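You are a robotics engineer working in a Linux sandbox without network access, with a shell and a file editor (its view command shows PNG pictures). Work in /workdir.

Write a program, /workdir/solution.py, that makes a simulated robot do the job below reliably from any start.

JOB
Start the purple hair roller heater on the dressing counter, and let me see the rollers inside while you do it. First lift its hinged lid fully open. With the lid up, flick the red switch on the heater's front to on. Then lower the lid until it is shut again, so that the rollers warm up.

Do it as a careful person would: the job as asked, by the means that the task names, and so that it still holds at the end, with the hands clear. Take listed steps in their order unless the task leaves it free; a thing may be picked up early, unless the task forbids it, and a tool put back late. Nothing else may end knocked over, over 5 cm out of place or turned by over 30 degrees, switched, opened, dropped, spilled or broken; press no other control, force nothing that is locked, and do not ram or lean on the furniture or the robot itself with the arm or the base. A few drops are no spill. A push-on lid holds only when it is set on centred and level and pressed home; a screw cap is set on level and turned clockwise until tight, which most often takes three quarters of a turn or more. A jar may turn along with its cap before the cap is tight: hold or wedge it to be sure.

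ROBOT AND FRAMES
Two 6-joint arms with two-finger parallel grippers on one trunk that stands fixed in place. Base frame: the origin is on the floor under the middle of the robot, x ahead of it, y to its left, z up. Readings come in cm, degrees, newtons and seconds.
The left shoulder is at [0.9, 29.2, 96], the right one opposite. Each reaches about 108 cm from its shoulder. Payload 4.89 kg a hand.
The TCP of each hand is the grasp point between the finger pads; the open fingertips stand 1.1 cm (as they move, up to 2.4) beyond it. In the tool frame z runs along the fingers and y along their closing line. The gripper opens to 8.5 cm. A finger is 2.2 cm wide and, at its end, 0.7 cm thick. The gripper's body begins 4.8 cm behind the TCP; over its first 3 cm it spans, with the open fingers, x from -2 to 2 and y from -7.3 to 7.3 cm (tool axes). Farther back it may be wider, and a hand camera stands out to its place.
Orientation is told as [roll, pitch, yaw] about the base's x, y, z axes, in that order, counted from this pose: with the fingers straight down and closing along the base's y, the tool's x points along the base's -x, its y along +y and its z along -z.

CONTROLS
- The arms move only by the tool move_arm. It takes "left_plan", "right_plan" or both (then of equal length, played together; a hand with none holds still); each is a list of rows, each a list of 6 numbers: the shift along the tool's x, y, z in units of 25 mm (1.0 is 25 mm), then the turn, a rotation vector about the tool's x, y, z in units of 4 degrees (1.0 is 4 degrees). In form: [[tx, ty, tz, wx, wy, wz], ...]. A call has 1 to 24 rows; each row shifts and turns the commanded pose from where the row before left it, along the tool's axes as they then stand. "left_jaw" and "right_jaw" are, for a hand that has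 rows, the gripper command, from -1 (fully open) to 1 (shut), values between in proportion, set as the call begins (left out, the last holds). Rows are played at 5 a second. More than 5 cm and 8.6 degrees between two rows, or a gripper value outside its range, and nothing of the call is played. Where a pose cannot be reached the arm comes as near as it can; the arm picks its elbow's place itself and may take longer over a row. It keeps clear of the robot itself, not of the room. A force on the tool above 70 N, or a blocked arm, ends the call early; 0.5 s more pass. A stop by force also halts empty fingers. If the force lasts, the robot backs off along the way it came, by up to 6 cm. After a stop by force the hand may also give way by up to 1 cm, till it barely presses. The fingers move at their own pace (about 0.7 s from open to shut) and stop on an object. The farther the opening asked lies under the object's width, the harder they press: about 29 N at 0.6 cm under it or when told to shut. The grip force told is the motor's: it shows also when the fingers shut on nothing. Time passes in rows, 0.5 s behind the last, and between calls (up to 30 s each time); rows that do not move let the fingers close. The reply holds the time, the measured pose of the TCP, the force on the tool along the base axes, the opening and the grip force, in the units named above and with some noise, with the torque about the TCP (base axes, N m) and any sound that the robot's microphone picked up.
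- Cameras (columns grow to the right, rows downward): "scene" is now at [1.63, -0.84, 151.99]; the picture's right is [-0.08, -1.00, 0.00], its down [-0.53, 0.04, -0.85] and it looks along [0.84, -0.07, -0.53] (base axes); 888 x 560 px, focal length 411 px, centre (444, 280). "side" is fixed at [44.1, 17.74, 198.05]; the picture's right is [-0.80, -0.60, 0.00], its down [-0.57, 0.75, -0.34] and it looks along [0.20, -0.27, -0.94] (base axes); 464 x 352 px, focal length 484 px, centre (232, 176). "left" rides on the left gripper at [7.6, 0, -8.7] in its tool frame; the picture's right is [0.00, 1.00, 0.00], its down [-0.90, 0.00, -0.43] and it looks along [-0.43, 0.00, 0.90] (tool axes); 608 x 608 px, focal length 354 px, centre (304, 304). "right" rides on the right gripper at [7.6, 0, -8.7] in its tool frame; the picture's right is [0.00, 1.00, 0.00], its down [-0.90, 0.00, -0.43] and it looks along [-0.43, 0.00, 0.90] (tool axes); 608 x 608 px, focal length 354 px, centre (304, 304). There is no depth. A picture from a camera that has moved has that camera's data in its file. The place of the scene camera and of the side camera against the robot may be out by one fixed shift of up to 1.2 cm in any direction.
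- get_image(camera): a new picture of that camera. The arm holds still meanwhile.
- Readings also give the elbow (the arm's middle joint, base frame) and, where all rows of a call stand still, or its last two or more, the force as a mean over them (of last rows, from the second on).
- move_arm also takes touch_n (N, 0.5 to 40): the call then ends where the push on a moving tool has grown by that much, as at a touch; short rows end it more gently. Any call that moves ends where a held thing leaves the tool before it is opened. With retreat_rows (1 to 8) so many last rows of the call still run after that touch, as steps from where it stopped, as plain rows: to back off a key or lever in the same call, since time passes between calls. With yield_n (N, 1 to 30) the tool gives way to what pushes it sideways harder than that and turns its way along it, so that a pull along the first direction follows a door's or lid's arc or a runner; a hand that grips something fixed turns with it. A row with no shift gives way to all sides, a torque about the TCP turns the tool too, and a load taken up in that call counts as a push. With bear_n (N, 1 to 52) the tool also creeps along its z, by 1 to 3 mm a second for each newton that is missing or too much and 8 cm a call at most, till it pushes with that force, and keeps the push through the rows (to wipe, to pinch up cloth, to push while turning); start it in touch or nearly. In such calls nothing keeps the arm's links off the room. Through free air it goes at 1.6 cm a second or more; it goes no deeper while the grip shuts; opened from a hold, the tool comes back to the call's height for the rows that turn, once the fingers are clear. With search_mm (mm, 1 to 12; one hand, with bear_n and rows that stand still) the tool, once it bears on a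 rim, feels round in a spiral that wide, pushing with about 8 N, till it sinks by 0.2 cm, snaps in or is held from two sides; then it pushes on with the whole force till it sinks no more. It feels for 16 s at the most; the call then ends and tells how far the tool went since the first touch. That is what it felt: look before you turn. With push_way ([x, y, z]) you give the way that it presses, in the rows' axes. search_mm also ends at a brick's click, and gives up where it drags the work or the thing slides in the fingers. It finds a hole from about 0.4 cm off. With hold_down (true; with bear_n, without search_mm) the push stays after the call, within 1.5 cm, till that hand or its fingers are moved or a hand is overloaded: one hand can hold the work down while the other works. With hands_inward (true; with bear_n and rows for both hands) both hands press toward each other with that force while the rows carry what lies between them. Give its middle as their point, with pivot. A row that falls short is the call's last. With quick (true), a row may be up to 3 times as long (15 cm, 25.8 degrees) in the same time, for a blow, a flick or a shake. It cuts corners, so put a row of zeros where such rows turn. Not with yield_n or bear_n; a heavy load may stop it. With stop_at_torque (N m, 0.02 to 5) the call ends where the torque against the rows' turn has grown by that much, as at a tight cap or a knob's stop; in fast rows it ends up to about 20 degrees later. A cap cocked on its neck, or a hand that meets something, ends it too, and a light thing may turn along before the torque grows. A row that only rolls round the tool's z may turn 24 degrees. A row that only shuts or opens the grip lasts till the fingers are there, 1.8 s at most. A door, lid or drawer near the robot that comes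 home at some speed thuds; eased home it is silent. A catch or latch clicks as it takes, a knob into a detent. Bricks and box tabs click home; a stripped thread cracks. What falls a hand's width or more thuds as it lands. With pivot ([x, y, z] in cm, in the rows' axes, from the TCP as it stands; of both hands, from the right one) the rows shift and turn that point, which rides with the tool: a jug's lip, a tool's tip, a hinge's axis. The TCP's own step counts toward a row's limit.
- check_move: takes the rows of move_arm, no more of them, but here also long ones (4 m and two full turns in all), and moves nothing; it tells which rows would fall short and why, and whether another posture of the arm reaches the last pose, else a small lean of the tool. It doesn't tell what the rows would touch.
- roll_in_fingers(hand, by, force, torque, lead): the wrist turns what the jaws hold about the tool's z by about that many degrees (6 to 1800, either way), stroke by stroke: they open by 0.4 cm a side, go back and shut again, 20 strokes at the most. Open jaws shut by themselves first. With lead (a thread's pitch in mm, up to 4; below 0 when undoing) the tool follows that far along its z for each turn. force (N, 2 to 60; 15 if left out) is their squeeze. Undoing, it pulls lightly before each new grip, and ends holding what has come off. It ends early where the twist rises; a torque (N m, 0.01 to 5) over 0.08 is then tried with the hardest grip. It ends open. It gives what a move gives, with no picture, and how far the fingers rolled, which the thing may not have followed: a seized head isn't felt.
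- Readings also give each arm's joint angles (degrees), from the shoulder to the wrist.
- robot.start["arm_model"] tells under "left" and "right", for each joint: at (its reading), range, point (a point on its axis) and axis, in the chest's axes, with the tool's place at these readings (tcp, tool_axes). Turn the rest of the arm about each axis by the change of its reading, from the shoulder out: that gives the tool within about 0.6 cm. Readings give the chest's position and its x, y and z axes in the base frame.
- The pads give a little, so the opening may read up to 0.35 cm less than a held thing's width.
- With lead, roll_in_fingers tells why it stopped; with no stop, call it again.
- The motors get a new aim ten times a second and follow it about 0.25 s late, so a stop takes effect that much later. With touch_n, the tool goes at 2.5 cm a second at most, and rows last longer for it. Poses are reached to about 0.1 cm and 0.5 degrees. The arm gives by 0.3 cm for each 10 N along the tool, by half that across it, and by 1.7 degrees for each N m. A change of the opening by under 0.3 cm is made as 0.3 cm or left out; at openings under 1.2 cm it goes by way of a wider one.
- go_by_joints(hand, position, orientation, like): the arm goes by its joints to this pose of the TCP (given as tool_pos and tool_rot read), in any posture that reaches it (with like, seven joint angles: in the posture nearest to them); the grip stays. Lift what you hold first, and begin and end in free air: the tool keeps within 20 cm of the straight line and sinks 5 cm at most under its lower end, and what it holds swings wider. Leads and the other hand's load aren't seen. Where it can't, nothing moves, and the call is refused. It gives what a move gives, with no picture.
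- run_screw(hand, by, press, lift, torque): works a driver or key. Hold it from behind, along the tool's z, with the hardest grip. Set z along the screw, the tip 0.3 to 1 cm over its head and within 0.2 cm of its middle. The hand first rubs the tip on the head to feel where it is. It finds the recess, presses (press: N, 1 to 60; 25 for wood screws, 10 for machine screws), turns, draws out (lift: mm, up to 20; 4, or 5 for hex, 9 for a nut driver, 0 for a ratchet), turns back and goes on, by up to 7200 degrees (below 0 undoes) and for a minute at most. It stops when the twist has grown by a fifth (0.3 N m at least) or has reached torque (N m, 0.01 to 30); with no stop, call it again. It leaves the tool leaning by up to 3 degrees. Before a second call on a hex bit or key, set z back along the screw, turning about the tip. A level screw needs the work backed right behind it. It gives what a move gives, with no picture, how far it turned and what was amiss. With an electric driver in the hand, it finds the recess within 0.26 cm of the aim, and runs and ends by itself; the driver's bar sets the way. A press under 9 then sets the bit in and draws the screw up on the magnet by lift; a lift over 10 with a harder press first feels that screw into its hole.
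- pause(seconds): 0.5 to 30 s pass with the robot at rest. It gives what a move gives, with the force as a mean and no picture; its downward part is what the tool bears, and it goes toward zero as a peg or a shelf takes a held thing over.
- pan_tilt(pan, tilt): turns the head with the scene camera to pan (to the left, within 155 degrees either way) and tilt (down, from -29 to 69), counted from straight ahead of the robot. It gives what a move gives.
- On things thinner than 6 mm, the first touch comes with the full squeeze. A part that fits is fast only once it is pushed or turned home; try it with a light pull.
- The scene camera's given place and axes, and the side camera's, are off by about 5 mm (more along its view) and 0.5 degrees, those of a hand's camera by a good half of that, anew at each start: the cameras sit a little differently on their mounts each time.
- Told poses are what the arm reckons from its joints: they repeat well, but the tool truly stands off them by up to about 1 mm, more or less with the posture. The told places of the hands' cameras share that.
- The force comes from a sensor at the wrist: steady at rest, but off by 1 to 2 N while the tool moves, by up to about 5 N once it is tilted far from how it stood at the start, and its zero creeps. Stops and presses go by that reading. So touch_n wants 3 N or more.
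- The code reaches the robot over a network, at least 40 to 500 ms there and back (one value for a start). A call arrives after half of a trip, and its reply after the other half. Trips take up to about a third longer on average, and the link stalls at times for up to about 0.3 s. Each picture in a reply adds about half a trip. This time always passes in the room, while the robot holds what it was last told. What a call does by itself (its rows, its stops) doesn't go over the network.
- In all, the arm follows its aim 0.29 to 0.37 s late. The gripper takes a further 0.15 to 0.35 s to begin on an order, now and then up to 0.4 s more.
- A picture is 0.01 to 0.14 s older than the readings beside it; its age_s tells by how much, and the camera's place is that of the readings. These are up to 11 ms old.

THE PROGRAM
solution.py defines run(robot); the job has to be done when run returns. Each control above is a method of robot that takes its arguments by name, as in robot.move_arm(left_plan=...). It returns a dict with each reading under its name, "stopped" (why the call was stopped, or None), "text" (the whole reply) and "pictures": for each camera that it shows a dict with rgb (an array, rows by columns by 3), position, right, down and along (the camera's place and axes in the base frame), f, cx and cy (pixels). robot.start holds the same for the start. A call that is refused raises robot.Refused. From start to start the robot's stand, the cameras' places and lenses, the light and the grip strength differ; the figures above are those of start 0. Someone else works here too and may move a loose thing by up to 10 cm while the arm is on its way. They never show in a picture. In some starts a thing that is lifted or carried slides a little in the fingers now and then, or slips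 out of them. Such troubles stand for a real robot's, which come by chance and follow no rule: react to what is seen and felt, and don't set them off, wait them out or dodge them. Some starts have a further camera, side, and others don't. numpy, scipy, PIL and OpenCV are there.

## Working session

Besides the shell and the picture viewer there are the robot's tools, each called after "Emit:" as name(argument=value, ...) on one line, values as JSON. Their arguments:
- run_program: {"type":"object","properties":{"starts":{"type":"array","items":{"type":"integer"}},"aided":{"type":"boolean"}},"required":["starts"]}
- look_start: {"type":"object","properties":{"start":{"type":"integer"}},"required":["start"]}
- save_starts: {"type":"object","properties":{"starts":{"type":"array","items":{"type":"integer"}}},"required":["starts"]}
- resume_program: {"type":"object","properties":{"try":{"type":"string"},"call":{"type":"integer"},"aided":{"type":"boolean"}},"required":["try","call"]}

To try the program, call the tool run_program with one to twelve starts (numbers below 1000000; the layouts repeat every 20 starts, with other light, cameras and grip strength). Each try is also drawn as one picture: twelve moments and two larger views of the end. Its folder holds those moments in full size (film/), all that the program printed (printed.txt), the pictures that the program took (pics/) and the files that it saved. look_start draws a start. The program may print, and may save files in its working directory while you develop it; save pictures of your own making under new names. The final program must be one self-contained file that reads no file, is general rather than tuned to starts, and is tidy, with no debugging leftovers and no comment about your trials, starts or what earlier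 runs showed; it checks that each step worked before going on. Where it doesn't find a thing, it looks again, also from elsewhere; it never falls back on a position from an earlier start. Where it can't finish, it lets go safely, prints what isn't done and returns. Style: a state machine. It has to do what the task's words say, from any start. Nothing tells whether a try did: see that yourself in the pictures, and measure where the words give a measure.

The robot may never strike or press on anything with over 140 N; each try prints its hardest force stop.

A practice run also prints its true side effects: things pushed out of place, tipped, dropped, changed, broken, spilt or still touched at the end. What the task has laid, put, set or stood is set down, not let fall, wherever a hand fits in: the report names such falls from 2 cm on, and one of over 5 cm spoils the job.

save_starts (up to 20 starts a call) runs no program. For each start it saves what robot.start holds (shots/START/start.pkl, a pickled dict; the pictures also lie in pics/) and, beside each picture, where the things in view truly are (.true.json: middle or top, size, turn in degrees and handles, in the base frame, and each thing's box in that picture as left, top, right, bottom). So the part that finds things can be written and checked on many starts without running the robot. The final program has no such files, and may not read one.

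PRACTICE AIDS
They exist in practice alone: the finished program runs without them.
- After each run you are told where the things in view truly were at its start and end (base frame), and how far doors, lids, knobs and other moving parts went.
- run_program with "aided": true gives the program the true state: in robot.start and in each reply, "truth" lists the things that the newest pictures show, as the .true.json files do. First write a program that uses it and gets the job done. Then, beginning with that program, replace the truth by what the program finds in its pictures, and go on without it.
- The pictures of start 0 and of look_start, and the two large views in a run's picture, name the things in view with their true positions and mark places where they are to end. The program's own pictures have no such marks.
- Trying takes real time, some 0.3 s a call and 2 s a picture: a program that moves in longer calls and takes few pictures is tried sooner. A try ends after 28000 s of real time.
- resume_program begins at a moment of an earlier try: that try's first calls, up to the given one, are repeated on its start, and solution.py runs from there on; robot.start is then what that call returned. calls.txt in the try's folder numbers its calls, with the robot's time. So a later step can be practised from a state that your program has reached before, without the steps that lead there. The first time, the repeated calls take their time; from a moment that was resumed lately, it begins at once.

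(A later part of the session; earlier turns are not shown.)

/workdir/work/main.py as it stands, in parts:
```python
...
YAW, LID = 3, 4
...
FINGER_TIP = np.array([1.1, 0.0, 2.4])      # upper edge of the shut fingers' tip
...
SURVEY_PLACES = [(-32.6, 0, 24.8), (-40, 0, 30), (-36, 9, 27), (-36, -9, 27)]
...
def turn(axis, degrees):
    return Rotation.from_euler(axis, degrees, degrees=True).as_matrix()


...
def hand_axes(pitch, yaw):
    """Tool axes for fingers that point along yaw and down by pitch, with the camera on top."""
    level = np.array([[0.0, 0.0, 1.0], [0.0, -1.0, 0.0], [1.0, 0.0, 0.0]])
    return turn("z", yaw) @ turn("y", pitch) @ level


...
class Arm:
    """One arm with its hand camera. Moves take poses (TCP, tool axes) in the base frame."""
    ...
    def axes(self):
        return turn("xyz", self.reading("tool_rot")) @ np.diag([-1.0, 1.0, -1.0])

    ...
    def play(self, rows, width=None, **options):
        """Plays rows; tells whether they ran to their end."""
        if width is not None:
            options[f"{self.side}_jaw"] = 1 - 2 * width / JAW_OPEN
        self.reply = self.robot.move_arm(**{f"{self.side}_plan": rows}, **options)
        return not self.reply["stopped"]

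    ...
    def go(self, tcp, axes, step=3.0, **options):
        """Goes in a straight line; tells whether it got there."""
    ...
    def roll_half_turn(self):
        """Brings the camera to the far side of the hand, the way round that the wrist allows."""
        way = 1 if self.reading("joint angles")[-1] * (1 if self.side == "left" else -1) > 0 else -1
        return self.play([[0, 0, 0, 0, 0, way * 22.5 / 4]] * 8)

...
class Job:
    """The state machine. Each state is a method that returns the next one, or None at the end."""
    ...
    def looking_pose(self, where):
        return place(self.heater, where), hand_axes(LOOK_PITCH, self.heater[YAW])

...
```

```bash
cd /workdir; sed -n 30,38p runs/007_start1/calls.txt | cut -c1-160; cat > work/e6.py <<'E'

np.set_printoptions(precision=2, suppress=True, linewidth=200)
def run(robot):
    job=Job(robot); arm=job.arm=Arm(robot,'left')
    def truth():
        T={t['name']:t for t in arm.reply['truth']}; l=T['roller heater lid']
        job.heater=np.r_[l['pivot'],np.degrees(np.arctan2(-l['axis'][0],l['axis'][1])),l['now']]
        return T['roller heater switch']['now'],np.array(T['roller heater switch']['pivot'])
    def pose(out,up):
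        s,p=truth(); axes=hand_axes(46,job.heater[YAW])
        return p+turn('z',job.heater[YAW])@[-out,0,up]-axes@FINGER_TIP,axes
    for h,k in ((.55,0),(.75,0),(.55,.7),(.75,.7),(.55,1.5),(.7,1.5),(.4,3)):
        arm.go(*pose(1.7,h),step=.8); arm.go(*pose(1.7,h)); F0=arm.force; p0=truth()[1]
        arm.go(*pose(.5,h),step=.08,touch_n=3)
        print('h',h,'k',k,'touch',arm.tcp+arm.axes@FINGER_TIP-p0)
        d=arm.axes.T@np.array([1,0,k])*.06/2.5/np.hypot(1,k*.7)
        out=[]
        for i in range(16):
            arm.play([[*d,0,0,0]]+[Arm.STILL]*2); s,p=truth(); F=arm.force-F0
            out.append('%.1f/%.1f:%.0f'%(F[0],F[2],s))
            if s>0: break
        print('   ',' '.join(out),'slid',p-p0,flush=True)
        arm.go(*pose(2,h),step=.5)
        if truth()[0]>0:
            arm.go(*pose(2,-.6),step=.5)
            arm.go(*pose(.35,-.85),step=.5)
            arm.go(*pose(2,-.6),step=.5)
            if truth()[0]>0: print('still on'); arm.go(*pose(.1,-.95),step=.5); arm.go(*pose(2,-.6),step=.5)
E
cat work/main.py work/e6.py > solution.py
```

```text
30 58.9 s get_image
31 62.0 s move_arm
32 62.1 s get_image
33 64.5 s move_arm
34 64.7 s get_image
35 67.1 s move_arm
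36 70.5 s move_arm
37 72.5 s move_arm
38 74.5 s move_arm
```

Emit:
resume_program(try="007_start1", call=35, aided=true)

```text
start 1: the program ran to its end; ended at 288 s after 139 calls; force stops 0; side effects: none; picture: runs/008_start1/film.png
truly, at the start (base frame, cm): roller heater lid middle [81.4, 10.0, 102.7], turned to -0.0 degrees (shut 0.0, open 100.0); roller heater switch middle [74.1, 2.5, 94.9], turned to -12.0 degrees (shut -12.0, open 12.0); wax tin bail middle [60.0, -20.5, 96.8], turned to 90.0 degrees (shut 90.0, open 0.0)
truly, at the end (base frame, cm): roller heater lid middle [93.9, 10.8, 114.0], turned to 99.8 degrees (shut 0.0, open 100.0); roller heater switch middle [77.0, 0.8, 94.9], turned to -11.9 degrees (shut -12.0, open 12.0); green hot roller middle [66.0, 10.0, 94.4], turned 0.0 degrees; roller heater middle [84.7, 9.5, 97.2], turned -82.0 degrees; blue hot roller middle [85.7, 9.7, 99.1], turned -52.0 degrees; yellow hot roller middle [66.0, 17.0, 94.4], turned -30.0 degrees; pink hot roller middle [84.7, 16.5, 99.1], turned -82.0 degrees; wax warmer dial middle [72.1, -22.0, 95.2], turned to 0.0 degrees (shut 0.0, open 140.0); wax tin middle [63.0, -20.0, 94.1], turned -80.0 degrees; wax warmer middle [82.3, -22.0, 96.0], turned -90.0 degrees; wax tin bail middle [60.0, -20.5, 96.8], turned to 90.0 degrees (shut 90.0, open 0.0); wax warmer cord middle [97.2, -9.9, 96.9]; roller heater cord middle [99.0, -5.0, 95.0]; curlers drawer middle [65.0, 6.0, 70.2], slid to 0.0 (shut 0.0, open 35.0); roller heater plug middle [105.3, -8.0, 103.4], turned -90.0 degrees; wax warmer plug middle [105.3, -8.0, 108.6], turned -90.0 degrees
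truly, parts that move: roller heater lid turns from 0 (shut) to 100 (open) degrees: -0 at the start, -0 to 100 on the way, 99.8 at the end; roller heater switch turns from -12 (shut) to 12 (open) degrees: -12 at the start, -12 to 12 on the way, -11.9 at the end; wax tin bail turns from 90 (shut) to 0 (open) degrees: 90 at the start, 90 to 90 on the way, 90 at the end; wax warmer dial turns from 0 (shut) to 140 (open) degrees: 0 at the start, 0 to 0 on the way, 0 at the end; curlers drawer slides from 0 (shut) to 350 (open) mm: 0 at the start, 0 to 0 on the way, 0 at the end
h 0.55 k 0 touch [-0.85  0.05  0.6 ]
    -0.5/0.0:-12 -3.0/-0.1:-12 -4.2/0.2:-12 -7.1/0.0:-11 -7.1/-0.3:-11 -8.7/-0.1:-11 -8.6/-0.3:-11 -8.5/-0.3:-11 -11.0/1.3:-11 -10.5/1.4:-11 -9.9/1.2:-11 -10.8/1.6:-11 -9.3/2.0:-11 -10.4/1.9:-11 -11.5/1.8:-11 -11.9/1.8:-11 slid [ 0.5 -0.3  0. ]
h 0.75 k 0 touch [-0.93 -0.03  0.8 ]
    -2.7/0.6:-12 -2.8/0.5:-12 -5.0/0.7:-11 -7.5/0.5:-11 -7.0/0.1:-11 -8.7/0.7:-11 -8.7/0.2:-11 -10.5/1.4:-11 -10.5/1.5:-11 -2.1/2.0:12 slid [ 0.1 -0.1  0. ]
h 0.55 k 0.7 touch [-0.86 -0.05  0.61]
    -0.5/0.5:-12 -2.8/0.5:-12 -4.6/0.8:-11 -6.8/0.2:-11 -6.7/0.3:-11 -5.1/-0.8:-11 -4.6/0.5:-11 -4.7/0.3:-11 -5.5/0.2:-11 -5.4/0.1:-11 -5.7/-2.6:-11 -5.3/-2.8:-11 -5.2/-2.6:-10 -2.5/-0.3:-0 0.0/-0.1:12 slid [ 0.5 -0.3  0. ]
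still on
h 0.75 k 0.7 touch [-0.9  -0.08  0.73]
    -0.3/-0.1:-12 -2.7/0.1:-12 -4.1/0.1:-11 -5.4/-0.3:-11 -5.4/-0.2:-11 -4.4/-0.4:-11 -4.3/0.0:-11 -5.2/-0.2:-11 -5.4/-2.6:-10 -5.2/-2.9:-10 0.3/0.0:12 slid [ 0.3 -0.2  0. ]
h 0.55 k 1.5 touch [-0.85 -0.15  0.58]
    -2.9/0.2:-12 -3.0/0.0:-12 -2.8/-0.5:-11 -4.7/-1.2:-11 -4.8/-1.1:-11 -4.5/-1.8:-11 -3.9/-3.7:-11 -4.1/-3.1:-11 -4.0/-2.9:-11 -4.3/-3.5:-11 -3.9/-3.9:-10 0.2/0.2:-12 0.5/-0.4:-12 0.6/-0.6:-12 0.0/-0.4:-12 0.1/-0.6:-12 slid [ 0.2 -0.2  0. ]
h 0.7 k 1.5 touch [-0.79 -0.17  0.64]
    -1.0/0.4:-12 -1.2/0.4:-12 -3.3/-1.0:-12 -4.3/-1.0:-11 -4.6/0.1:-11 -3.4/-0.2:-11 -4.3/0.1:-11 -4.4/-3.3:-11 -0.3/0.0:-12 -0.3/0.4:-12 -0.2/-0.3:-12 -0.1/-0.3:-12 -0.2/0.0:-12 0.0/-1.0:-12 -0.3/-0.4:-12 -0.3/-0.3:-12 slid [ 0.3 -0.1  0. ]
h 0.4 k 3 touch [-0.82 -0.11  0.41]
    -1.6/-0.1:-12 -3.4/0.1:-12 -3.7/-0.2:-11 -4.1/-3.2:-11 -3.7/-3.3:-11 -3.7/-3.2:-11 -4.4/-3.7:-11 -3.9/-3.1:-11 -4.5/-3.4:-11 -3.6/0.1:-11 -0.8/-0.2:-12 -0.5/0.0:-12 -0.2/-0.3:-12 -0.1/0.0:-12 -0.3/-0.1:-12 -0.5/-0.3:-12 slid [ 0.2 -0.2  0. ]
```

```bash
cd /workdir; cat > work/e7.py <<'E'

np.set_printoptions(precision=2, suppress=True, linewidth=200)
def run(robot):
    job=Job(robot); arm=job.arm=Arm(robot,'left'); f=open('log.txt','w')
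    def truth():
        T={t['name']:t for t in arm.reply['truth']}; l=T['roller heater lid']
        job.heater=np.r_[l['pivot'],np.degrees(np.arctan2(-l['axis'][0],l['axis'][1])),l['now']]
        return T['roller heater switch']['now'],np.array(T['roller heater switch']['pivot'])
    def pose(out,up):
        s,p=truth(); axes=hand_axes(46,job.heater[YAW])
        return p+turn('z',job.heater[YAW])@[-out,0,up]-axes@FINGER_TIP,axes
    p00=truth()[1]
    arm.roll_half_turn(); arm.go(*job.looking_pose(SURVEY_PLACES[0])); arm.go(*pose(4,3),width=0)
    h,k=.72,0
    arm.go(*pose(1.7,h),step=.8); arm.go(*pose(1.7,h)); F0=arm.force; p0=truth()[1]
    arm.go(*pose(.5,h),step=.08,touch_n=3)
    print('moved',p0-p00,'touch',arm.tcp+arm.axes@FINGER_TIP-p0,file=f)
    d=arm.axes.T@np.array([1,0,k])*.06/2.5/np.hypot(1,k*.7)
    out=[]
    for i in range(22):
        arm.play([[*d,0,0,0]]+[Arm.STILL]*2); s,p=truth(); F=arm.force-F0
        out.append('%.1f/%.1f:%.0f'%(-F[0],F[2],s))
        if s>0: break
    print('   ',' '.join(out),'slid',p-p0,file=f,flush=True)
    arm.go(*pose(3,h),step=.5)
E
cat work/main.py work/e7.py > solution.py
```

```text
(no output)
```

Emit:
run_program(starts=[20,21,22,23,24,25,26,27,28,29,30,31], aided=true)

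```text
start 20: the program ran to its end; ended at 43 s after 24 calls; force stops 0; side effects: none; picture: runs/009_start20/film.png
truly, at the start (base frame, cm): roller heater lid middle [76.4, 5.0, 102.7], turned to -0.0 degrees (shut 0.0, open 100.0); roller heater switch middle [69.1, -2.5, 94.9], turned to -12.0 degrees (shut -12.0, open 12.0); wax tin bail middle [55.0, -25.5, 96.8], turned to 90.0 degrees (shut 90.0, open 0.0)
truly, at the end (base frame, cm): roller heater lid middle [76.7, 4.9, 102.7], turned to -0.0 degrees (shut 0.0, open 100.0); roller heater switch middle [69.6, -2.8, 95.1], turned to 12.0 degrees (shut -12.0, open 12.0); green hot roller middle [61.0, 5.0, 94.4], turned 0.0 degrees; yellow hot roller middle [61.0, 12.0, 94.4], turned -30.0 degrees; roller heater middle [78.3, 4.9, 97.2], turned -89.0 degrees; wax tin middle [58.0, -25.0, 94.1], turned -80.0 degrees; wax warmer dial middle [67.1, -27.0, 95.2], turned to 0.0 degrees (shut 0.0, open 140.0); wax tin bail middle [55.0, -25.5, 96.8], turned to 90.0 degrees (shut 90.0, open 0.0); wax warmer middle [77.3, -27.0, 96.0], turned -90.0 degrees; curlers drawer middle [60.0, 1.0, 70.2], slid to 0.0 (shut 0.0, open 35.0); roller heater cord middle [92.6, -10.5, 95.1]; wax warmer cord middle [92.2, -14.9, 96.9]; roller heater plug middle [100.3, -13.0, 103.4], turned -90.0 degrees; wax warmer plug middle [100.3, -13.0, 108.6], turned -90.0 degrees
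truly, parts that move: roller heater lid turns from 0 (shut) to 100 (open) degrees: -0 at the start, -0 to -0 on the way, -0 at the end; roller heater switch turns from -12 (shut) to 12 (open) degrees: -12 at the start, -12 to 12 on the way, 12 at the end; wax tin bail turns from 90 (shut) to 0 (open) degrees: 90 at the start, 90 to 90 on the way, 90 at the end; wax warmer dial turns from 0 (shut) to 140 (open) degrees: 0 at the start, 0 to 0 on the way, 0 at the end; curlers drawer slides from 0 (shut) to 350 (open) mm: 0 at the start, 0 to 0 on the way, 0 at the end

start 21: the program ran to its end; ended at 24 s after 12 calls; force stops 0; side effects: none; picture: runs/009_start21/film.png
truly, at the start (base frame, cm): roller heater lid middle [81.4, 10.0, 102.7], turned to -0.0 degrees (shut 0.0, open 100.0); roller heater switch middle [74.1, 2.5, 94.9], turned to -12.0 degrees (shut -12.0, open 12.0)
truly, at the end (base frame, cm): roller heater lid middle [81.4, 10.0, 102.7], turned to -0.0 degrees (shut 0.0, open 100.0); roller heater switch middle [74.1, 2.5, 95.1], turned to 12.0 degrees (shut -12.0, open 12.0); green hot roller middle [66.0, 10.0, 94.4], turned 0.0 degrees; yellow hot roller middle [66.0, 17.0, 94.4], turned -30.0 degrees; roller heater middle [83.0, 10.0, 97.2], turned -90.0 degrees; wax tin middle [63.0, -20.0, 94.1], turned -80.0 degrees; wax warmer dial middle [72.1, -22.0, 95.2], turned to 0.0 degrees (shut 0.0, open 140.0); wax tin bail middle [60.0, -20.5, 96.8], turned to 90.0 degrees (shut 90.0, open 0.0); curlers drawer middle [65.0, 6.0, 70.2], slid to 0.0 (shut 0.0, open 35.0); wax warmer middle [82.3, -22.0, 96.0], turned -90.0 degrees; roller heater cord middle [97.4, -5.6, 95.1]; wax warmer cord middle [97.2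, -9.9, 96.9]; roller heater plug middle [105.3, -8.0, 103.4], turned -90.0 degrees; wax warmer plug middle [105.3, -8.0, 108.6], turned -90.0 degrees
truly, parts that move: roller heater lid turns from 0 (shut) to 100 (open) degrees: -0 at the start, -0 to -0 on the way, -0 at the end; roller heater switch turns from -12 (shut) to 12 (open) degrees: -12 at the start, -12 to 12 on the way, 12 at the end; wax tin bail turns from 90 (shut) to 0 (open) degrees: 90 at the start, 90 to 90 on the way, 90 at the end; wax warmer dial turns from 0 (shut) to 140 (open) degrees: 0 at the start, 0 to 0 on the way, 0 at the end; curlers drawer slides from 0 (shut) to 350 (open) mm: 0 at the start, 0 to 0 on the way, 0 at the end

start 22: the program ran to its end; ended at 24 s after 12 calls; force stops 0; side effects: none; picture: runs/009_start22/film.png
truly, at the start (base frame, cm): roller heater lid middle [81.4, 5.0, 102.7], turned to -0.0 degrees (shut 0.0, open 100.0); roller heater switch middle [74.1, -2.5, 94.9], turned to -12.0 degrees (shut -12.0, open 12.0); wax tin bail middle [60.0, -25.5, 96.8], turned to 90.0 degrees (shut 90.0, open 0.0)
truly, at the end (base frame, cm): roller heater lid middle [81.4, 5.0, 102.7], turned to -0.0 degrees (shut 0.0, open 100.0); roller heater switch middle [74.1, -2.5, 95.1], turned to 12.0 degrees (shut -12.0, open 12.0); green hot roller middle [66.0, 5.0, 94.4], turned 0.0 degrees; yellow hot roller middle [66.0, 12.0, 94.4], turned -30.0 degrees; roller heater middle [83.0, 5.0, 97.2], turned -90.0 degrees; wax tin middle [63.0, -25.0, 94.1], turned -80.0 degrees; wax warmer dial middle [72.1, -27.0, 95.2], turned to 0.0 degrees (shut 0.0, open 140.0); wax tin bail middle [60.0, -25.5, 96.8], turned to 90.0 degrees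 (shut 90.0, open 0.0); curlers drawer middle [65.0, 1.0, 70.2], slid to 0.0 (shut 0.0, open 35.0); wax warmer middle [82.3, -27.0, 96.0], turned -90.0 degrees; roller heater cord middle [97.4, -10.6, 95.1]; wax warmer cord middle [97.1, -14.9, 96.9]; roller heater plug middle [105.3, -13.0, 103.4], turned -90.0 degrees; wax warmer plug middle [105.3, -13.0, 108.6], turned -90.0 degrees
truly, parts that move: roller heater lid turns from 0 (shut) to 100 (open) degrees: -0 at the start, -0 to -0 on the way, -0 at the end; roller heater switch turns from -12 (shut) to 12 (open) degrees: -12 at the start, -12 to 12 on the way, 12 at the end; wax tin bail turns from 90 (shut) to 0 (open) degrees: 90 at the start, 90 to 90 on the way, 90 at the end; wax warmer dial turns from 0 (shut) to 140 (open) degrees: 0 at the start, 0 to 0 on the way, 0 at the end; curlers drawer slides from 0 (shut) to 350 (open) mm: 0 at the start, 0 to 0 on the way, 0 at the end

start 23: the program ran to its end; ended at 27 s after 12 calls; force stops 0; side effects: none; picture: runs/009_start23/film.png
truly, at the start (base frame, cm): roller heater lid middle [76.4, 5.0, 102.7], turned to -0.0 degrees (shut 0.0, open 100.0); roller heater switch middle [69.1, -2.5, 94.9], turned to -12.0 degrees (shut -12.0, open 12.0)
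truly, at the end (base frame, cm): roller heater lid middle [76.4, 5.0, 102.7], turned to -0.0 degrees (shut 0.0, open 100.0); roller heater switch middle [69.1, -2.5, 95.1], turned to 12.0 degrees (shut -12.0, open 12.0); green hot roller middle [61.0, 5.0, 94.4], turned 0.0 degrees; yellow hot roller middle [61.0, 12.0, 94.4], turned -30.0 degrees; roller heater middle [78.0, 5.0, 97.2], turned -90.0 degrees; wax tin middle [58.0, -25.0, 94.1], turned -80.0 degrees; wax warmer dial middle [67.1, -27.0, 95.2], turned to 0.0 degrees (shut 0.0, open 140.0); wax tin bail middle [55.0, -25.5, 96.8], turned to 90.0 degrees (shut 90.0, open 0.0); curlers drawer middle [60.0, 1.0, 70.2], slid to 0.0 (shut 0.0, open 35.0); wax warmer middle [77.3, -27.0, 96.0], turned -90.0 degrees; roller heater cord middle [92.4, -10.6, 95.1]; wax warmer cord middle [92.1, -14.9, 96.9]; roller heater plug middle [100.3, -13.0, 103.4], turned -90.0 degrees; wax warmer plug middle [100.3, -13.0, 108.6], turned -90.0 degrees
truly, parts that move: roller heater lid turns from 0 (shut) to 100 (open) degrees: -0 at the start, -0 to -0 on the way, -0 at the end; roller heater switch turns from -12 (shut) to 12 (open) degrees: -12 at the start, -12 to 12 on the way, 12 at the end; wax tin bail turns from 90 (shut) to 0 (open) degrees: 90 at the start, 90 to 90 on the way, 90 at the end; wax warmer dial turns from 0 (shut) to 140 (open) degrees: 0 at the start, 0 to 0 on the way, 0 at the end; curlers drawer slides from 0 (shut) to 350 (open) mm: 0 at the start, 0 to 0 on the way, 0 at the end

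start 24: the program ran to its end; ended at 27 s after 13 calls; force stops 0; side effects: none; picture: runs/009_start24/film.png
truly, at the start (base frame, cm): roller heater lid middle [81.4, 10.0, 102.7], turned to -0.0 degrees (shut 0.0, open 100.0); roller heater switch middle [74.1, 2.5, 94.9], turned to -12.0 degrees (shut -12.0, open 12.0)
truly, at the end (base frame, cm): roller heater lid middle [81.4, 10.0, 102.7], turned to -0.0 degrees (shut 0.0, open 100.0); roller heater switch middle [74.1, 2.5, 95.1], turned to 12.0 degrees (shut -12.0, open 12.0); green hot roller middle [66.0, 10.0, 94.4], turned 0.0 degrees; yellow hot roller middle [66.0, 17.0, 94.4], turned -30.0 degrees; roller heater middle [83.0, 10.0, 97.2], turned -90.0 degrees; wax tin middle [63.0, -20.0, 94.1], turned -80.0 degrees; wax warmer dial middle [72.1, -22.0, 95.2], turned to 0.0 degrees (shut 0.0, open 140.0); wax tin bail middle [60.0, -20.5, 96.8], turned to 90.0 degrees (shut 90.0, open 0.0); curlers drawer middle [65.0, 6.0, 70.2], slid to 0.0 (shut 0.0, open 35.0); wax warmer middle [82.3, -22.0, 96.0], turned -90.0 degrees; roller heater cord middle [97.4, -5.6, 95.1]; wax warmer cord middle [97.2, -9.9, 96.9]; roller heater plug middle [105.3, -8.0, 103.4], turned -90.0 degrees; wax warmer plug middle [105.3, -8.0, 108.6], turned -90.0 degrees
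truly, parts that move: roller heater lid turns from 0 (shut) to 100 (open) degrees: -0 at the start, -0 to -0 on the way, -0 at the end; roller heater switch turns from -12 (shut) to 12 (open) degrees: -12 at the start, -12 to 12 on the way, 12 at the end; wax tin bail turns from 90 (shut) to 0 (open) degrees: 90 at the start, 90 to 90 on the way, 90 at the end; wax warmer dial turns from 0 (shut) to 140 (open) degrees: 0 at the start, 0 to 0 on the way, 0 at the end; curlers drawer slides from 0 (shut) to 350 (open) mm: 0 at the start, 0 to 0 on the way, 0 at the end

start 25: the program ran to its end; ended at 27 s after 13 calls; force stops 0; side effects: none; picture: runs/009_start25/film.png
truly, at the start (base frame, cm): roller heater lid middle [81.4, 5.0, 102.7], turned to -0.0 degrees (shut 0.0, open 100.0); roller heater switch middle [74.1, -2.5, 94.9], turned to -12.0 degrees (shut -12.0, open 12.0)
truly, at the end (base frame, cm): roller heater lid middle [81.4, 5.0, 102.7], turned to -0.0 degrees (shut 0.0, open 100.0); roller heater switch middle [74.1, -2.5, 95.1], turned to 12.0 degrees (shut -12.0, open 12.0); green hot roller middle [66.0, 5.0, 94.4], turned 0.0 degrees; yellow hot roller middle [66.0, 12.0, 94.4], turned -30.0 degrees; roller heater middle [83.0, 5.0, 97.2], turned -90.0 degrees; wax tin middle [63.0, -25.0, 94.1], turned -80.0 degrees; wax warmer dial middle [72.1, -27.0, 95.2], turned to 0.0 degrees (shut 0.0, open 140.0); wax tin bail middle [60.0, -25.5, 96.8], turned to 90.0 degrees (shut 90.0, open 0.0); curlers drawer middle [65.0, 1.0, 70.2], slid to 0.0 (shut 0.0, open 35.0); wax warmer middle [82.3, -27.0, 96.0], turned -90.0 degrees; roller heater cord middle [97.4, -10.6, 95.1]; wax warmer cord middle [97.1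, -14.9, 96.9]; roller heater plug middle [105.3, -13.0, 103.4], turned -90.0 degrees; wax warmer plug middle [105.3, -13.0, 108.6], turned -90.0 degrees
truly, parts that move: roller heater lid turns from 0 (shut) to 100 (open) degrees: -0 at the start, -0 to -0 on the way, -0 at the end; roller heater switch turns from -12 (shut) to 12 (open) degrees: -12 at the start, -12 to 12 on the way, 12 at the end; wax tin bail turns from 90 (shut) to 0 (open) degrees: 90 at the start, 90 to 90 on the way, 90 at the end; wax warmer dial turns from 0 (shut) to 140 (open) degrees: 0 at the start, 0 to 0 on the way, 0 at the end; curlers drawer slides from 0 (shut) to 350 (open) mm: 0 at the start, 0 to 0 on the way, 0 at the end

start 26: the program ran to its end; ended at 27 s after 13 calls; force stops 0; side effects: none; picture: runs/009_start26/film.png
truly, at the start (base frame, cm): roller heater lid middle [76.4, 5.0, 102.7], turned to -0.0 degrees (shut 0.0, open 100.0); roller heater switch middle [69.1, -2.5, 94.9], turned to -12.0 degrees (shut -12.0, open 12.0); wax tin bail middle [55.0, -25.5, 96.8], turned to 90.0 degrees (shut 90.0, open 0.0)
truly, at the end (base frame, cm): roller heater lid middle [76.4, 5.0, 102.7], turned to -0.0 degrees (shut 0.0, open 100.0); roller heater switch middle [69.1, -2.5, 95.1], turned to 12.0 degrees (shut -12.0, open 12.0); green hot roller middle [61.0, 5.0, 94.4], turned 0.0 degrees; yellow hot roller middle [61.0, 12.0, 94.4], turned -30.0 degrees; roller heater middle [78.0, 5.0, 97.2], turned -90.0 degrees; wax tin middle [58.0, -25.0, 94.1], turned -80.0 degrees; wax warmer dial middle [67.1, -27.0, 95.2], turned to 0.0 degrees (shut 0.0, open 140.0); wax tin bail middle [55.0, -25.5, 96.8], turned to 90.0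 degrees (shut 90.0, open 0.0); curlers drawer middle [60.0, 1.0, 70.2], slid to 0.0 (shut 0.0, open 35.0); wax warmer middle [77.3, -27.0, 96.0], turned -90.0 degrees; roller heater cord middle [92.4, -10.6, 95.1]; wax warmer cord middle [92.1, -14.9, 96.9]; roller heater plug middle [100.3, -13.0, 103.4], turned -90.0 degrees; wax warmer plug middle [100.3, -13.0, 108.6], turned -90.0 degrees
truly, parts that move: roller heater lid turns from 0 (shut) to 100 (open) degrees: -0 at the start, -0 to -0 on the way, -0 at the end; roller heater switch turns from -12 (shut) to 12 (open) degrees: -12 at the start, -12 to 12 on the way, 12 at the end; wax tin bail turns from 90 (shut) to 0 (open) degrees: 90 at the start, 90 to 90 on the way, 90 at the end; wax warmer dial turns from 0 (shut) to 140 (open) degrees: 0 at the start, 0 to 0 on the way, 0 at the end; curlers drawer slides from 0 (shut) to 350 (open) mm: 0 at the start, 0 to 0 on the way, 0 at the end

start 27: the program ran to its end; ended at 29 s after 14 calls; force stops 0; side effects: none; picture: runs/009_start27/film.png
truly, at the start (base frame, cm): roller heater lid middle [81.4, 10.0, 102.7], turned to -0.0 degrees (shut 0.0, open 100.0); roller heater switch middle [74.1, 2.5, 94.9], turned to -12.0 degrees (shut -12.0, open 12.0); wax tin bail middle [60.0, -20.5, 96.8], turned to 90.0 degrees (shut 90.0, open 0.0)
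truly, at the end (base frame, cm): roller heater lid middle [81.5, 10.0, 102.7], turned to -0.0 degrees (shut 0.0, open 100.0); roller heater switch middle [74.2, 2.4, 95.1], turned to 12.0 degrees (shut -12.0, open 12.0); green hot roller middle [66.0, 10.0, 94.4], turned 0.0 degrees; yellow hot roller middle [66.0, 17.0, 94.4], turned -30.0 degrees; roller heater middle [83.1, 10.0, 97.2], turned -90.0 degrees; wax tin middle [63.0, -20.0, 94.1], turned -80.0 degrees; wax warmer dial middle [72.1, -22.0, 95.2], turned to 0.0 degrees (shut 0.0, open 140.0); wax tin bail middle [60.0, -20.5, 96.8], turned to 90.0 degrees (shut 90.0, open 0.0); curlers drawer middle [65.0, 6.0, 70.2], slid to 0.0 (shut 0.0, open 35.0); wax warmer middle [82.3, -22.0, 96.0], turned -90.0 degrees; roller heater cord middle [97.5, -5.6, 95.1]; wax warmer cord middle [97.2, -9.9, 96.9]; roller heater plug middle [105.3, -8.0, 103.4], turned -90.0 degrees; wax warmer plug middle [105.3, -8.0, 108.6], turned -90.0 degrees
truly, parts that move: roller heater lid turns from 0 (shut) to 100 (open) degrees: -0 at the start, -0 to -0 on the way, -0 at the end; roller heater switch turns from -12 (shut) to 12 (open) degrees: -12 at the start, -12 to 12 on the way, 12 at the end; wax tin bail turns from 90 (shut) to 0 (open) degrees: 90 at the start, 90 to 90 on the way, 90 at the end; wax warmer dial turns from 0 (shut) to 140 (open) degrees: 0 at the start, 0 to 0 on the way, 0 at the end; curlers drawer slides from 0 (shut) to 350 (open) mm: 0 at the start, 0 to 0 on the way, 0 at the end

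start 28: the program ran to its end; ended at 29 s after 15 calls; force stops 0; side effects: none; picture: runs/009_start28/film.png
truly, at the start (base frame, cm): roller heater lid middle [81.4, 5.0, 102.7], turned to -0.0 degrees (shut 0.0, open 100.0); roller heater switch middle [74.1, -2.5, 94.9], turned to -12.0 degrees (shut -12.0, open 12.0)
truly, at the end (base frame, cm): roller heater lid middle [81.5, 4.9, 102.7], turned to -0.0 degrees (shut 0.0, open 100.0); roller heater switch middle [74.2, -2.6, 95.1], turned to 12.0 degrees (shut -12.0, open 12.0); green hot roller middle [66.0, 5.0, 94.4], turned 0.0 degrees; yellow hot roller middle [66.0, 12.0, 94.4], turned -30.0 degrees; roller heater middle [83.1, 5.0, 97.2], turned -90.0 degrees; wax tin middle [63.0, -25.0, 94.1], turned -80.0 degrees; wax warmer dial middle [72.1, -27.0, 95.2], turned to 0.0 degrees (shut 0.0, open 140.0); wax tin bail middle [60.0, -25.5, 96.8], turned to 90.0 degrees (shut 90.0, open 0.0); curlers drawer middle [65.0, 1.0, 70.2], slid to 0.0 (shut 0.0, open 35.0); wax warmer middle [82.3, -27.0, 96.0], turned -90.0 degrees; roller heater cord middle [97.5, -10.6, 95.1]; wax warmer cord middle [97.1, -14.9, 96.9]; roller heater plug middle [105.3, -13.0, 103.4], turned -90.0 degrees; wax warmer plug middle [105.3, -13.0, 108.6], turned -90.0 degrees
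truly, parts that move: roller heater lid turns from 0 (shut) to 100 (open) degrees: -0 at the start, -0 to -0 on the way, -0 at the end; roller heater switch turns from -12 (shut) to 12 (open) degrees: -12 at the start, -12 to 12 on the way, 12 at the end; wax tin bail turns from 90 (shut) to 0 (open) degrees: 90 at the start, 90 to 90 on the way, 90 at the end; wax warmer dial turns from 0 (shut) to 140 (open) degrees: 0 at the start, 0 to 0 on the way, 0 at the end; curlers drawer slides from 0 (shut) to 350 (open) mm: 0 at the start, 0 to 0 on the way, 0 at the end

start 29: the program ran to its end; ended at 27 s after 15 calls; force stops 0; side effects: none; picture: runs/009_start29/film.png
truly, at the start (base frame, cm): roller heater lid middle [76.4, 5.0, 102.7], turned to -0.0 degrees (shut 0.0, open 100.0); roller heater switch middle [69.1, -2.5, 94.9], turned to -12.0 degrees (shut -12.0, open 12.0); wax tin bail middle [55.0, -25.5, 96.8], turned to 90.0 degrees (shut 90.0, open 0.0)
truly, at the end (base frame, cm): roller heater lid middle [76.5, 5.0, 102.7], turned to -0.0 degrees (shut 0.0, open 100.0); roller heater switch middle [69.2, -2.6, 95.1], turned to 12.0 degrees (shut -12.0, open 12.0); green hot roller middle [61.0, 5.0, 94.4], turned 0.0 degrees; yellow hot roller middle [61.0, 12.0, 94.4], turned -30.0 degrees; roller heater middle [78.0, 5.0, 97.2], turned -90.0 degrees; wax tin middle [58.0, -25.0, 94.1], turned -80.0 degrees; wax warmer dial middle [67.1, -27.0, 95.2], turned to 0.0 degrees (shut 0.0, open 140.0); wax tin bail middle [55.0, -25.5, 96.8], turned to 90.0 degrees (shut 90.0, open 0.0); curlers drawer middle [60.0, 1.0, 70.2], slid to 0.0 (shut 0.0, open 35.0); wax warmer middle [77.3, -27.0, 96.0], turned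 -90.0 degrees; roller heater cord middle [92.4, -10.6, 95.1]; wax warmer cord middle [92.1, -14.9, 96.9]; roller heater plug middle [100.3, -13.0, 103.4], turned -90.0 degrees; wax warmer plug middle [100.3, -13.0, 108.6], turned -90.0 degrees
truly, parts that move: roller heater lid turns from 0 (shut) to 100 (open) degrees: -0 at the start, -0 to -0 on the way, -0 at the end; roller heater switch turns from -12 (shut) to 12 (open) degrees: -12 at the start, -12 to 12 on the way, 12 at the end; wax tin bail turns from 90 (shut) to 0 (open) degrees: 90 at the start, 90 to 90 on the way, 90 at the end; wax warmer dial turns from 0 (shut) to 140 (open) degrees: 0 at the start, 0 to 0 on the way, 0 at the end; curlers drawer slides from 0 (shut) to 350 (open) mm: 0 at the start, 0 to 0 on the way, 0 at the end

start 30: the program ran to its end; ended at 52 s after 29 calls; force stops 0; side effects: none; picture: runs/009_start30/film.png
truly, at the start (base frame, cm): roller heater lid middle [81.4, 10.0, 102.7], turned to -0.0 degrees (shut 0.0, open 100.0); roller heater switch middle [74.1, 2.5, 94.9], turned to -12.0 degrees (shut -12.0, open 12.0)
truly, at the end (base frame, cm): roller heater lid middle [82.1, 9.8, 102.7], turned to -0.0 degrees (shut 0.0, open 100.0); roller heater switch middle [75.1, 2.0, 94.9], turned to -11.9 degrees (shut -12.0, open 12.0); green hot roller middle [66.0, 10.0, 94.4], turned 0.0 degrees; roller heater middle [83.6, 9.9, 97.2], turned -87.0 degrees; yellow hot roller middle [66.0, 17.0, 94.4], turned -30.0 degrees; wax tin middle [63.0, -20.0, 94.1], turned -80.0 degrees; wax warmer dial middle [72.1, -22.0, 95.2], turned to 0.0 degrees (shut 0.0, open 140.0); wax tin bail middle [60.0, -20.5, 96.8], turned to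 90.0 degrees (shut 90.0, open 0.0); wax warmer middle [82.3, -22.0, 96.0], turned -90.0 degrees; curlers drawer middle [65.0, 6.0, 70.2], slid to 0.0 (shut 0.0, open 35.0); roller heater cord middle [97.9, -5.5, 95.1]; wax warmer cord middle [97.2, -9.9, 96.9]; roller heater plug middle [105.3, -8.0, 103.4], turned -90.0 degrees; wax warmer plug middle [105.3, -8.0, 108.6], turned -90.0 degrees
truly, parts that move: roller heater lid turns from 0 (shut) to 100 (open) degrees: -0 at the start, -0 to -0 on the way, -0 at the end; roller heater switch turns from -12 (shut) to 12 (open) degrees: -12 at the start, -12 to -10.6 on the way, -11.9 at the end; wax tin bail turns from 90 (shut) to 0 (open) degrees: 90 at the start, 90 to 90 on the way, 90 at the end; wax warmer dial turns from 0 (shut) to 140 (open) degrees: 0 at the start, 0 to 0 on the way, 0 at the end; curlers drawer slides from 0 (shut) to 350 (open) mm: 0 at the start, 0 to 0 on the way, 0 at the end

start 31: the program ran to its end; ended at 29 s after 13 calls; force stops 0; side effects: none; picture: runs/009_start31/film.png
truly, at the start (base frame, cm): roller heater lid middle [81.4, 5.0, 102.7], turned to -0.0 degrees (shut 0.0, open 100.0); roller heater switch middle [74.1, -2.5, 94.9], turned to -12.0 degrees (shut -12.0, open 12.0)
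truly, at the end (base frame, cm): roller heater lid middle [81.4, 5.0, 102.7], turned to -0.0 degrees (shut 0.0, open 100.0); roller heater switch middle [74.1, -2.5, 95.1], turned to 12.0 degrees (shut -12.0, open 12.0); green hot roller middle [66.0, 5.0, 94.4], turned 0.0 degrees; yellow hot roller middle [66.0, 12.0, 94.4], turned -30.0 degrees; roller heater middle [83.0, 5.0, 97.2], turned -90.0 degrees; wax tin middle [63.0, -25.0, 94.1], turned -80.0 degrees; wax warmer dial middle [72.1, -27.0, 95.2], turned to 0.0 degrees (shut 0.0, open 140.0); wax tin bail middle [60.0, -25.5, 96.8], turned to 90.0 degrees (shut 90.0, open 0.0); curlers drawer middle [65.0, 1.0, 70.2], slid to 0.0 (shut 0.0, open 35.0); wax warmer middle [82.3, -27.0, 96.0], turned -90.0 degrees; roller heater cord middle [97.4, -10.6, 95.1]; wax warmer cord middle [97.2, -14.9, 96.9]; roller heater plug middle [105.3, -13.0, 103.4], turned -90.0 degrees; wax warmer plug middle [105.3, -13.0, 108.6], turned -90.0 degrees
truly, parts that move: roller heater lid turns from 0 (shut) to 100 (open) degrees: -0 at the start, -0 to -0 on the way, -0 at the end; roller heater switch turns from -12 (shut) to 12 (open) degrees: -12 at the start, -12 to 12 on the way, 12 at the end; wax tin bail turns from 90 (shut) to 0 (open) degrees: 90 at the start, 90 to 90 on the way, 90 at the end; wax warmer dial turns from 0 (shut) to 140 (open) degrees: 0 at the start, 0 to 0 on the way, 0 at the end; curlers drawer slides from 0 (shut) to 350 (open) mm: 0 at the start, 0 to 0 on the way, 0 at the end
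```

```bash
cd /workdir; for d in runs/009_*; do echo $d; cat $d/log.txt; done
```

```text
runs/009_start20
moved [0. 0. 0.] touch [-0.9   0.07  0.7 ]
    0.3/-0.3:-12 3.2/-0.2:-12 6.0/-0.1:-12 5.9/0.0:-11 8.4/0.2:-11 8.2/0.2:-11 8.9/-0.2:-11 9.1/0.9:-11 10.8/1.2:-11 10.6/1.5:-11 10.6/1.3:-11 11.0/1.0:-11 11.1/1.1:-11 11.1/0.7:-11 11.0/1.0:-10 11.1/1.1:-10 4.7/1.9:12 slid [ 0.5 -0.3  0. ]
runs/009_start21
moved [0. 0. 0.] touch [-0.9  -0.02  0.7 ]
    0.9/0.2:-12 2.9/0.1:-11 0.8/0.6:-1 1.2/0.7:-1 0.3/0.1:12 slid [0. 0. 0.]
runs/009_start22
moved [0. 0. 0.] touch [-0.91 -0.03  0.69]
    0.4/-1.0:-12 2.9/-1.0:-11 5.9/-1.0:-11 5.7/-1.0:-11 0.5/-0.4:12 slid [0. 0. 0.]
runs/009_start23
moved [0. 0. 0.] touch [-0.88 -0.05  0.68]
    2.8/0.5:-12 2.8/0.6:-11 5.9/0.9:-11 5.9/1.0:-11 1.1/1.5:12 slid [0. 0. 0.]
runs/009_start24
moved [0. 0. 0.] touch [-0.92  0.01  0.78]
    2.6/-0.4:-12 2.5/-0.5:-12 6.5/-0.3:-11 6.6/-0.1:-11 6.5/-0.3:-11 0.1/-0.2:12 slid [0. 0. 0.]
runs/009_start25
moved [0. 0. 0.] touch [-0.89 -0.    0.64]
    0.5/0.0:-12 3.9/0.6:-11 3.7/0.5:-11 6.9/0.5:-11 6.9/0.6:-10 2.3/0.3:12 slid [0. 0. 0.]
runs/009_start26
moved [0. 0. 0.] touch [-0.95  0.    0.74]
    2.9/0.2:-11 2.9/0.0:-11 4.8/0.8:-8 4.6/0.6:-8 3.5/1.9:-0 1.7/0.0:12 slid [0. 0. 0.]
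runs/009_start27
moved [0. 0. 0.] touch [-0.81 -0.02  0.65]
    3.1/0.0:-12 3.0/-0.1:-12 6.1/-0.1:-11 5.8/-0.1:-11 9.0/0.1:-11 8.6/0.0:-11 2.0/1.9:12 slid [ 0.1 -0.1  0. ]
runs/009_start28
moved [0. 0. 0.] touch [-0.9   0.    0.73]
    0.1/0.3:-12 3.0/0.3:-12 6.0/0.3:-11 6.0/0.4:-11 8.9/0.5:-11 8.4/0.5:-11 8.5/0.4:-11 1.5/0.7:12 slid [ 0.1 -0.1  0. ]
runs/009_start29
moved [0. 0. 0.] touch [-0.88  0.08  0.78]
    -0.1/0.4:-12 2.2/0.3:-12 6.0/0.3:-11 5.9/0.4:-11 7.8/0.0:-10 7.5/0.3:-10 7.7/0.3:-10 1.9/2.1:12 slid [0. 0. 0.]
runs/009_start30
moved [0. 0. 0.] touch [-0.92 -0.01  0.79]
    2.6/0.0:-12 2.7/-0.1:-12 5.4/0.1:-11 7.3/0.1:-11 7.1/-0.4:-11 8.2/0.0:-11 8.3/-0.1:-11 8.9/-0.3:-11 8.9/-0.2:-11 10.7/1.5:-11 10.6/1.3:-11 10.9/1.3:-11 11.2/1.1:-11 10.9/1.0:-11 11.4/1.0:-11 9.8/-0.7:-11 9.7/-0.6:-11 10.3/-0.4:-11 10.3/-0.4:-11 10.7/0.8:-11 6.5/0.3:-11 6.8/0.0:-11 slid [ 1.  -0.5  0. ]
runs/009_start31
moved [0. 0. 0.] touch [-0.92  0.01  0.69]
    3.0/0.1:-12 2.8/-0.1:-12 5.6/0.0:-11 5.4/-0.2:-11 4.2/1.7:-2 0.6/0.2:12 slid [0. 0. 0.]
```

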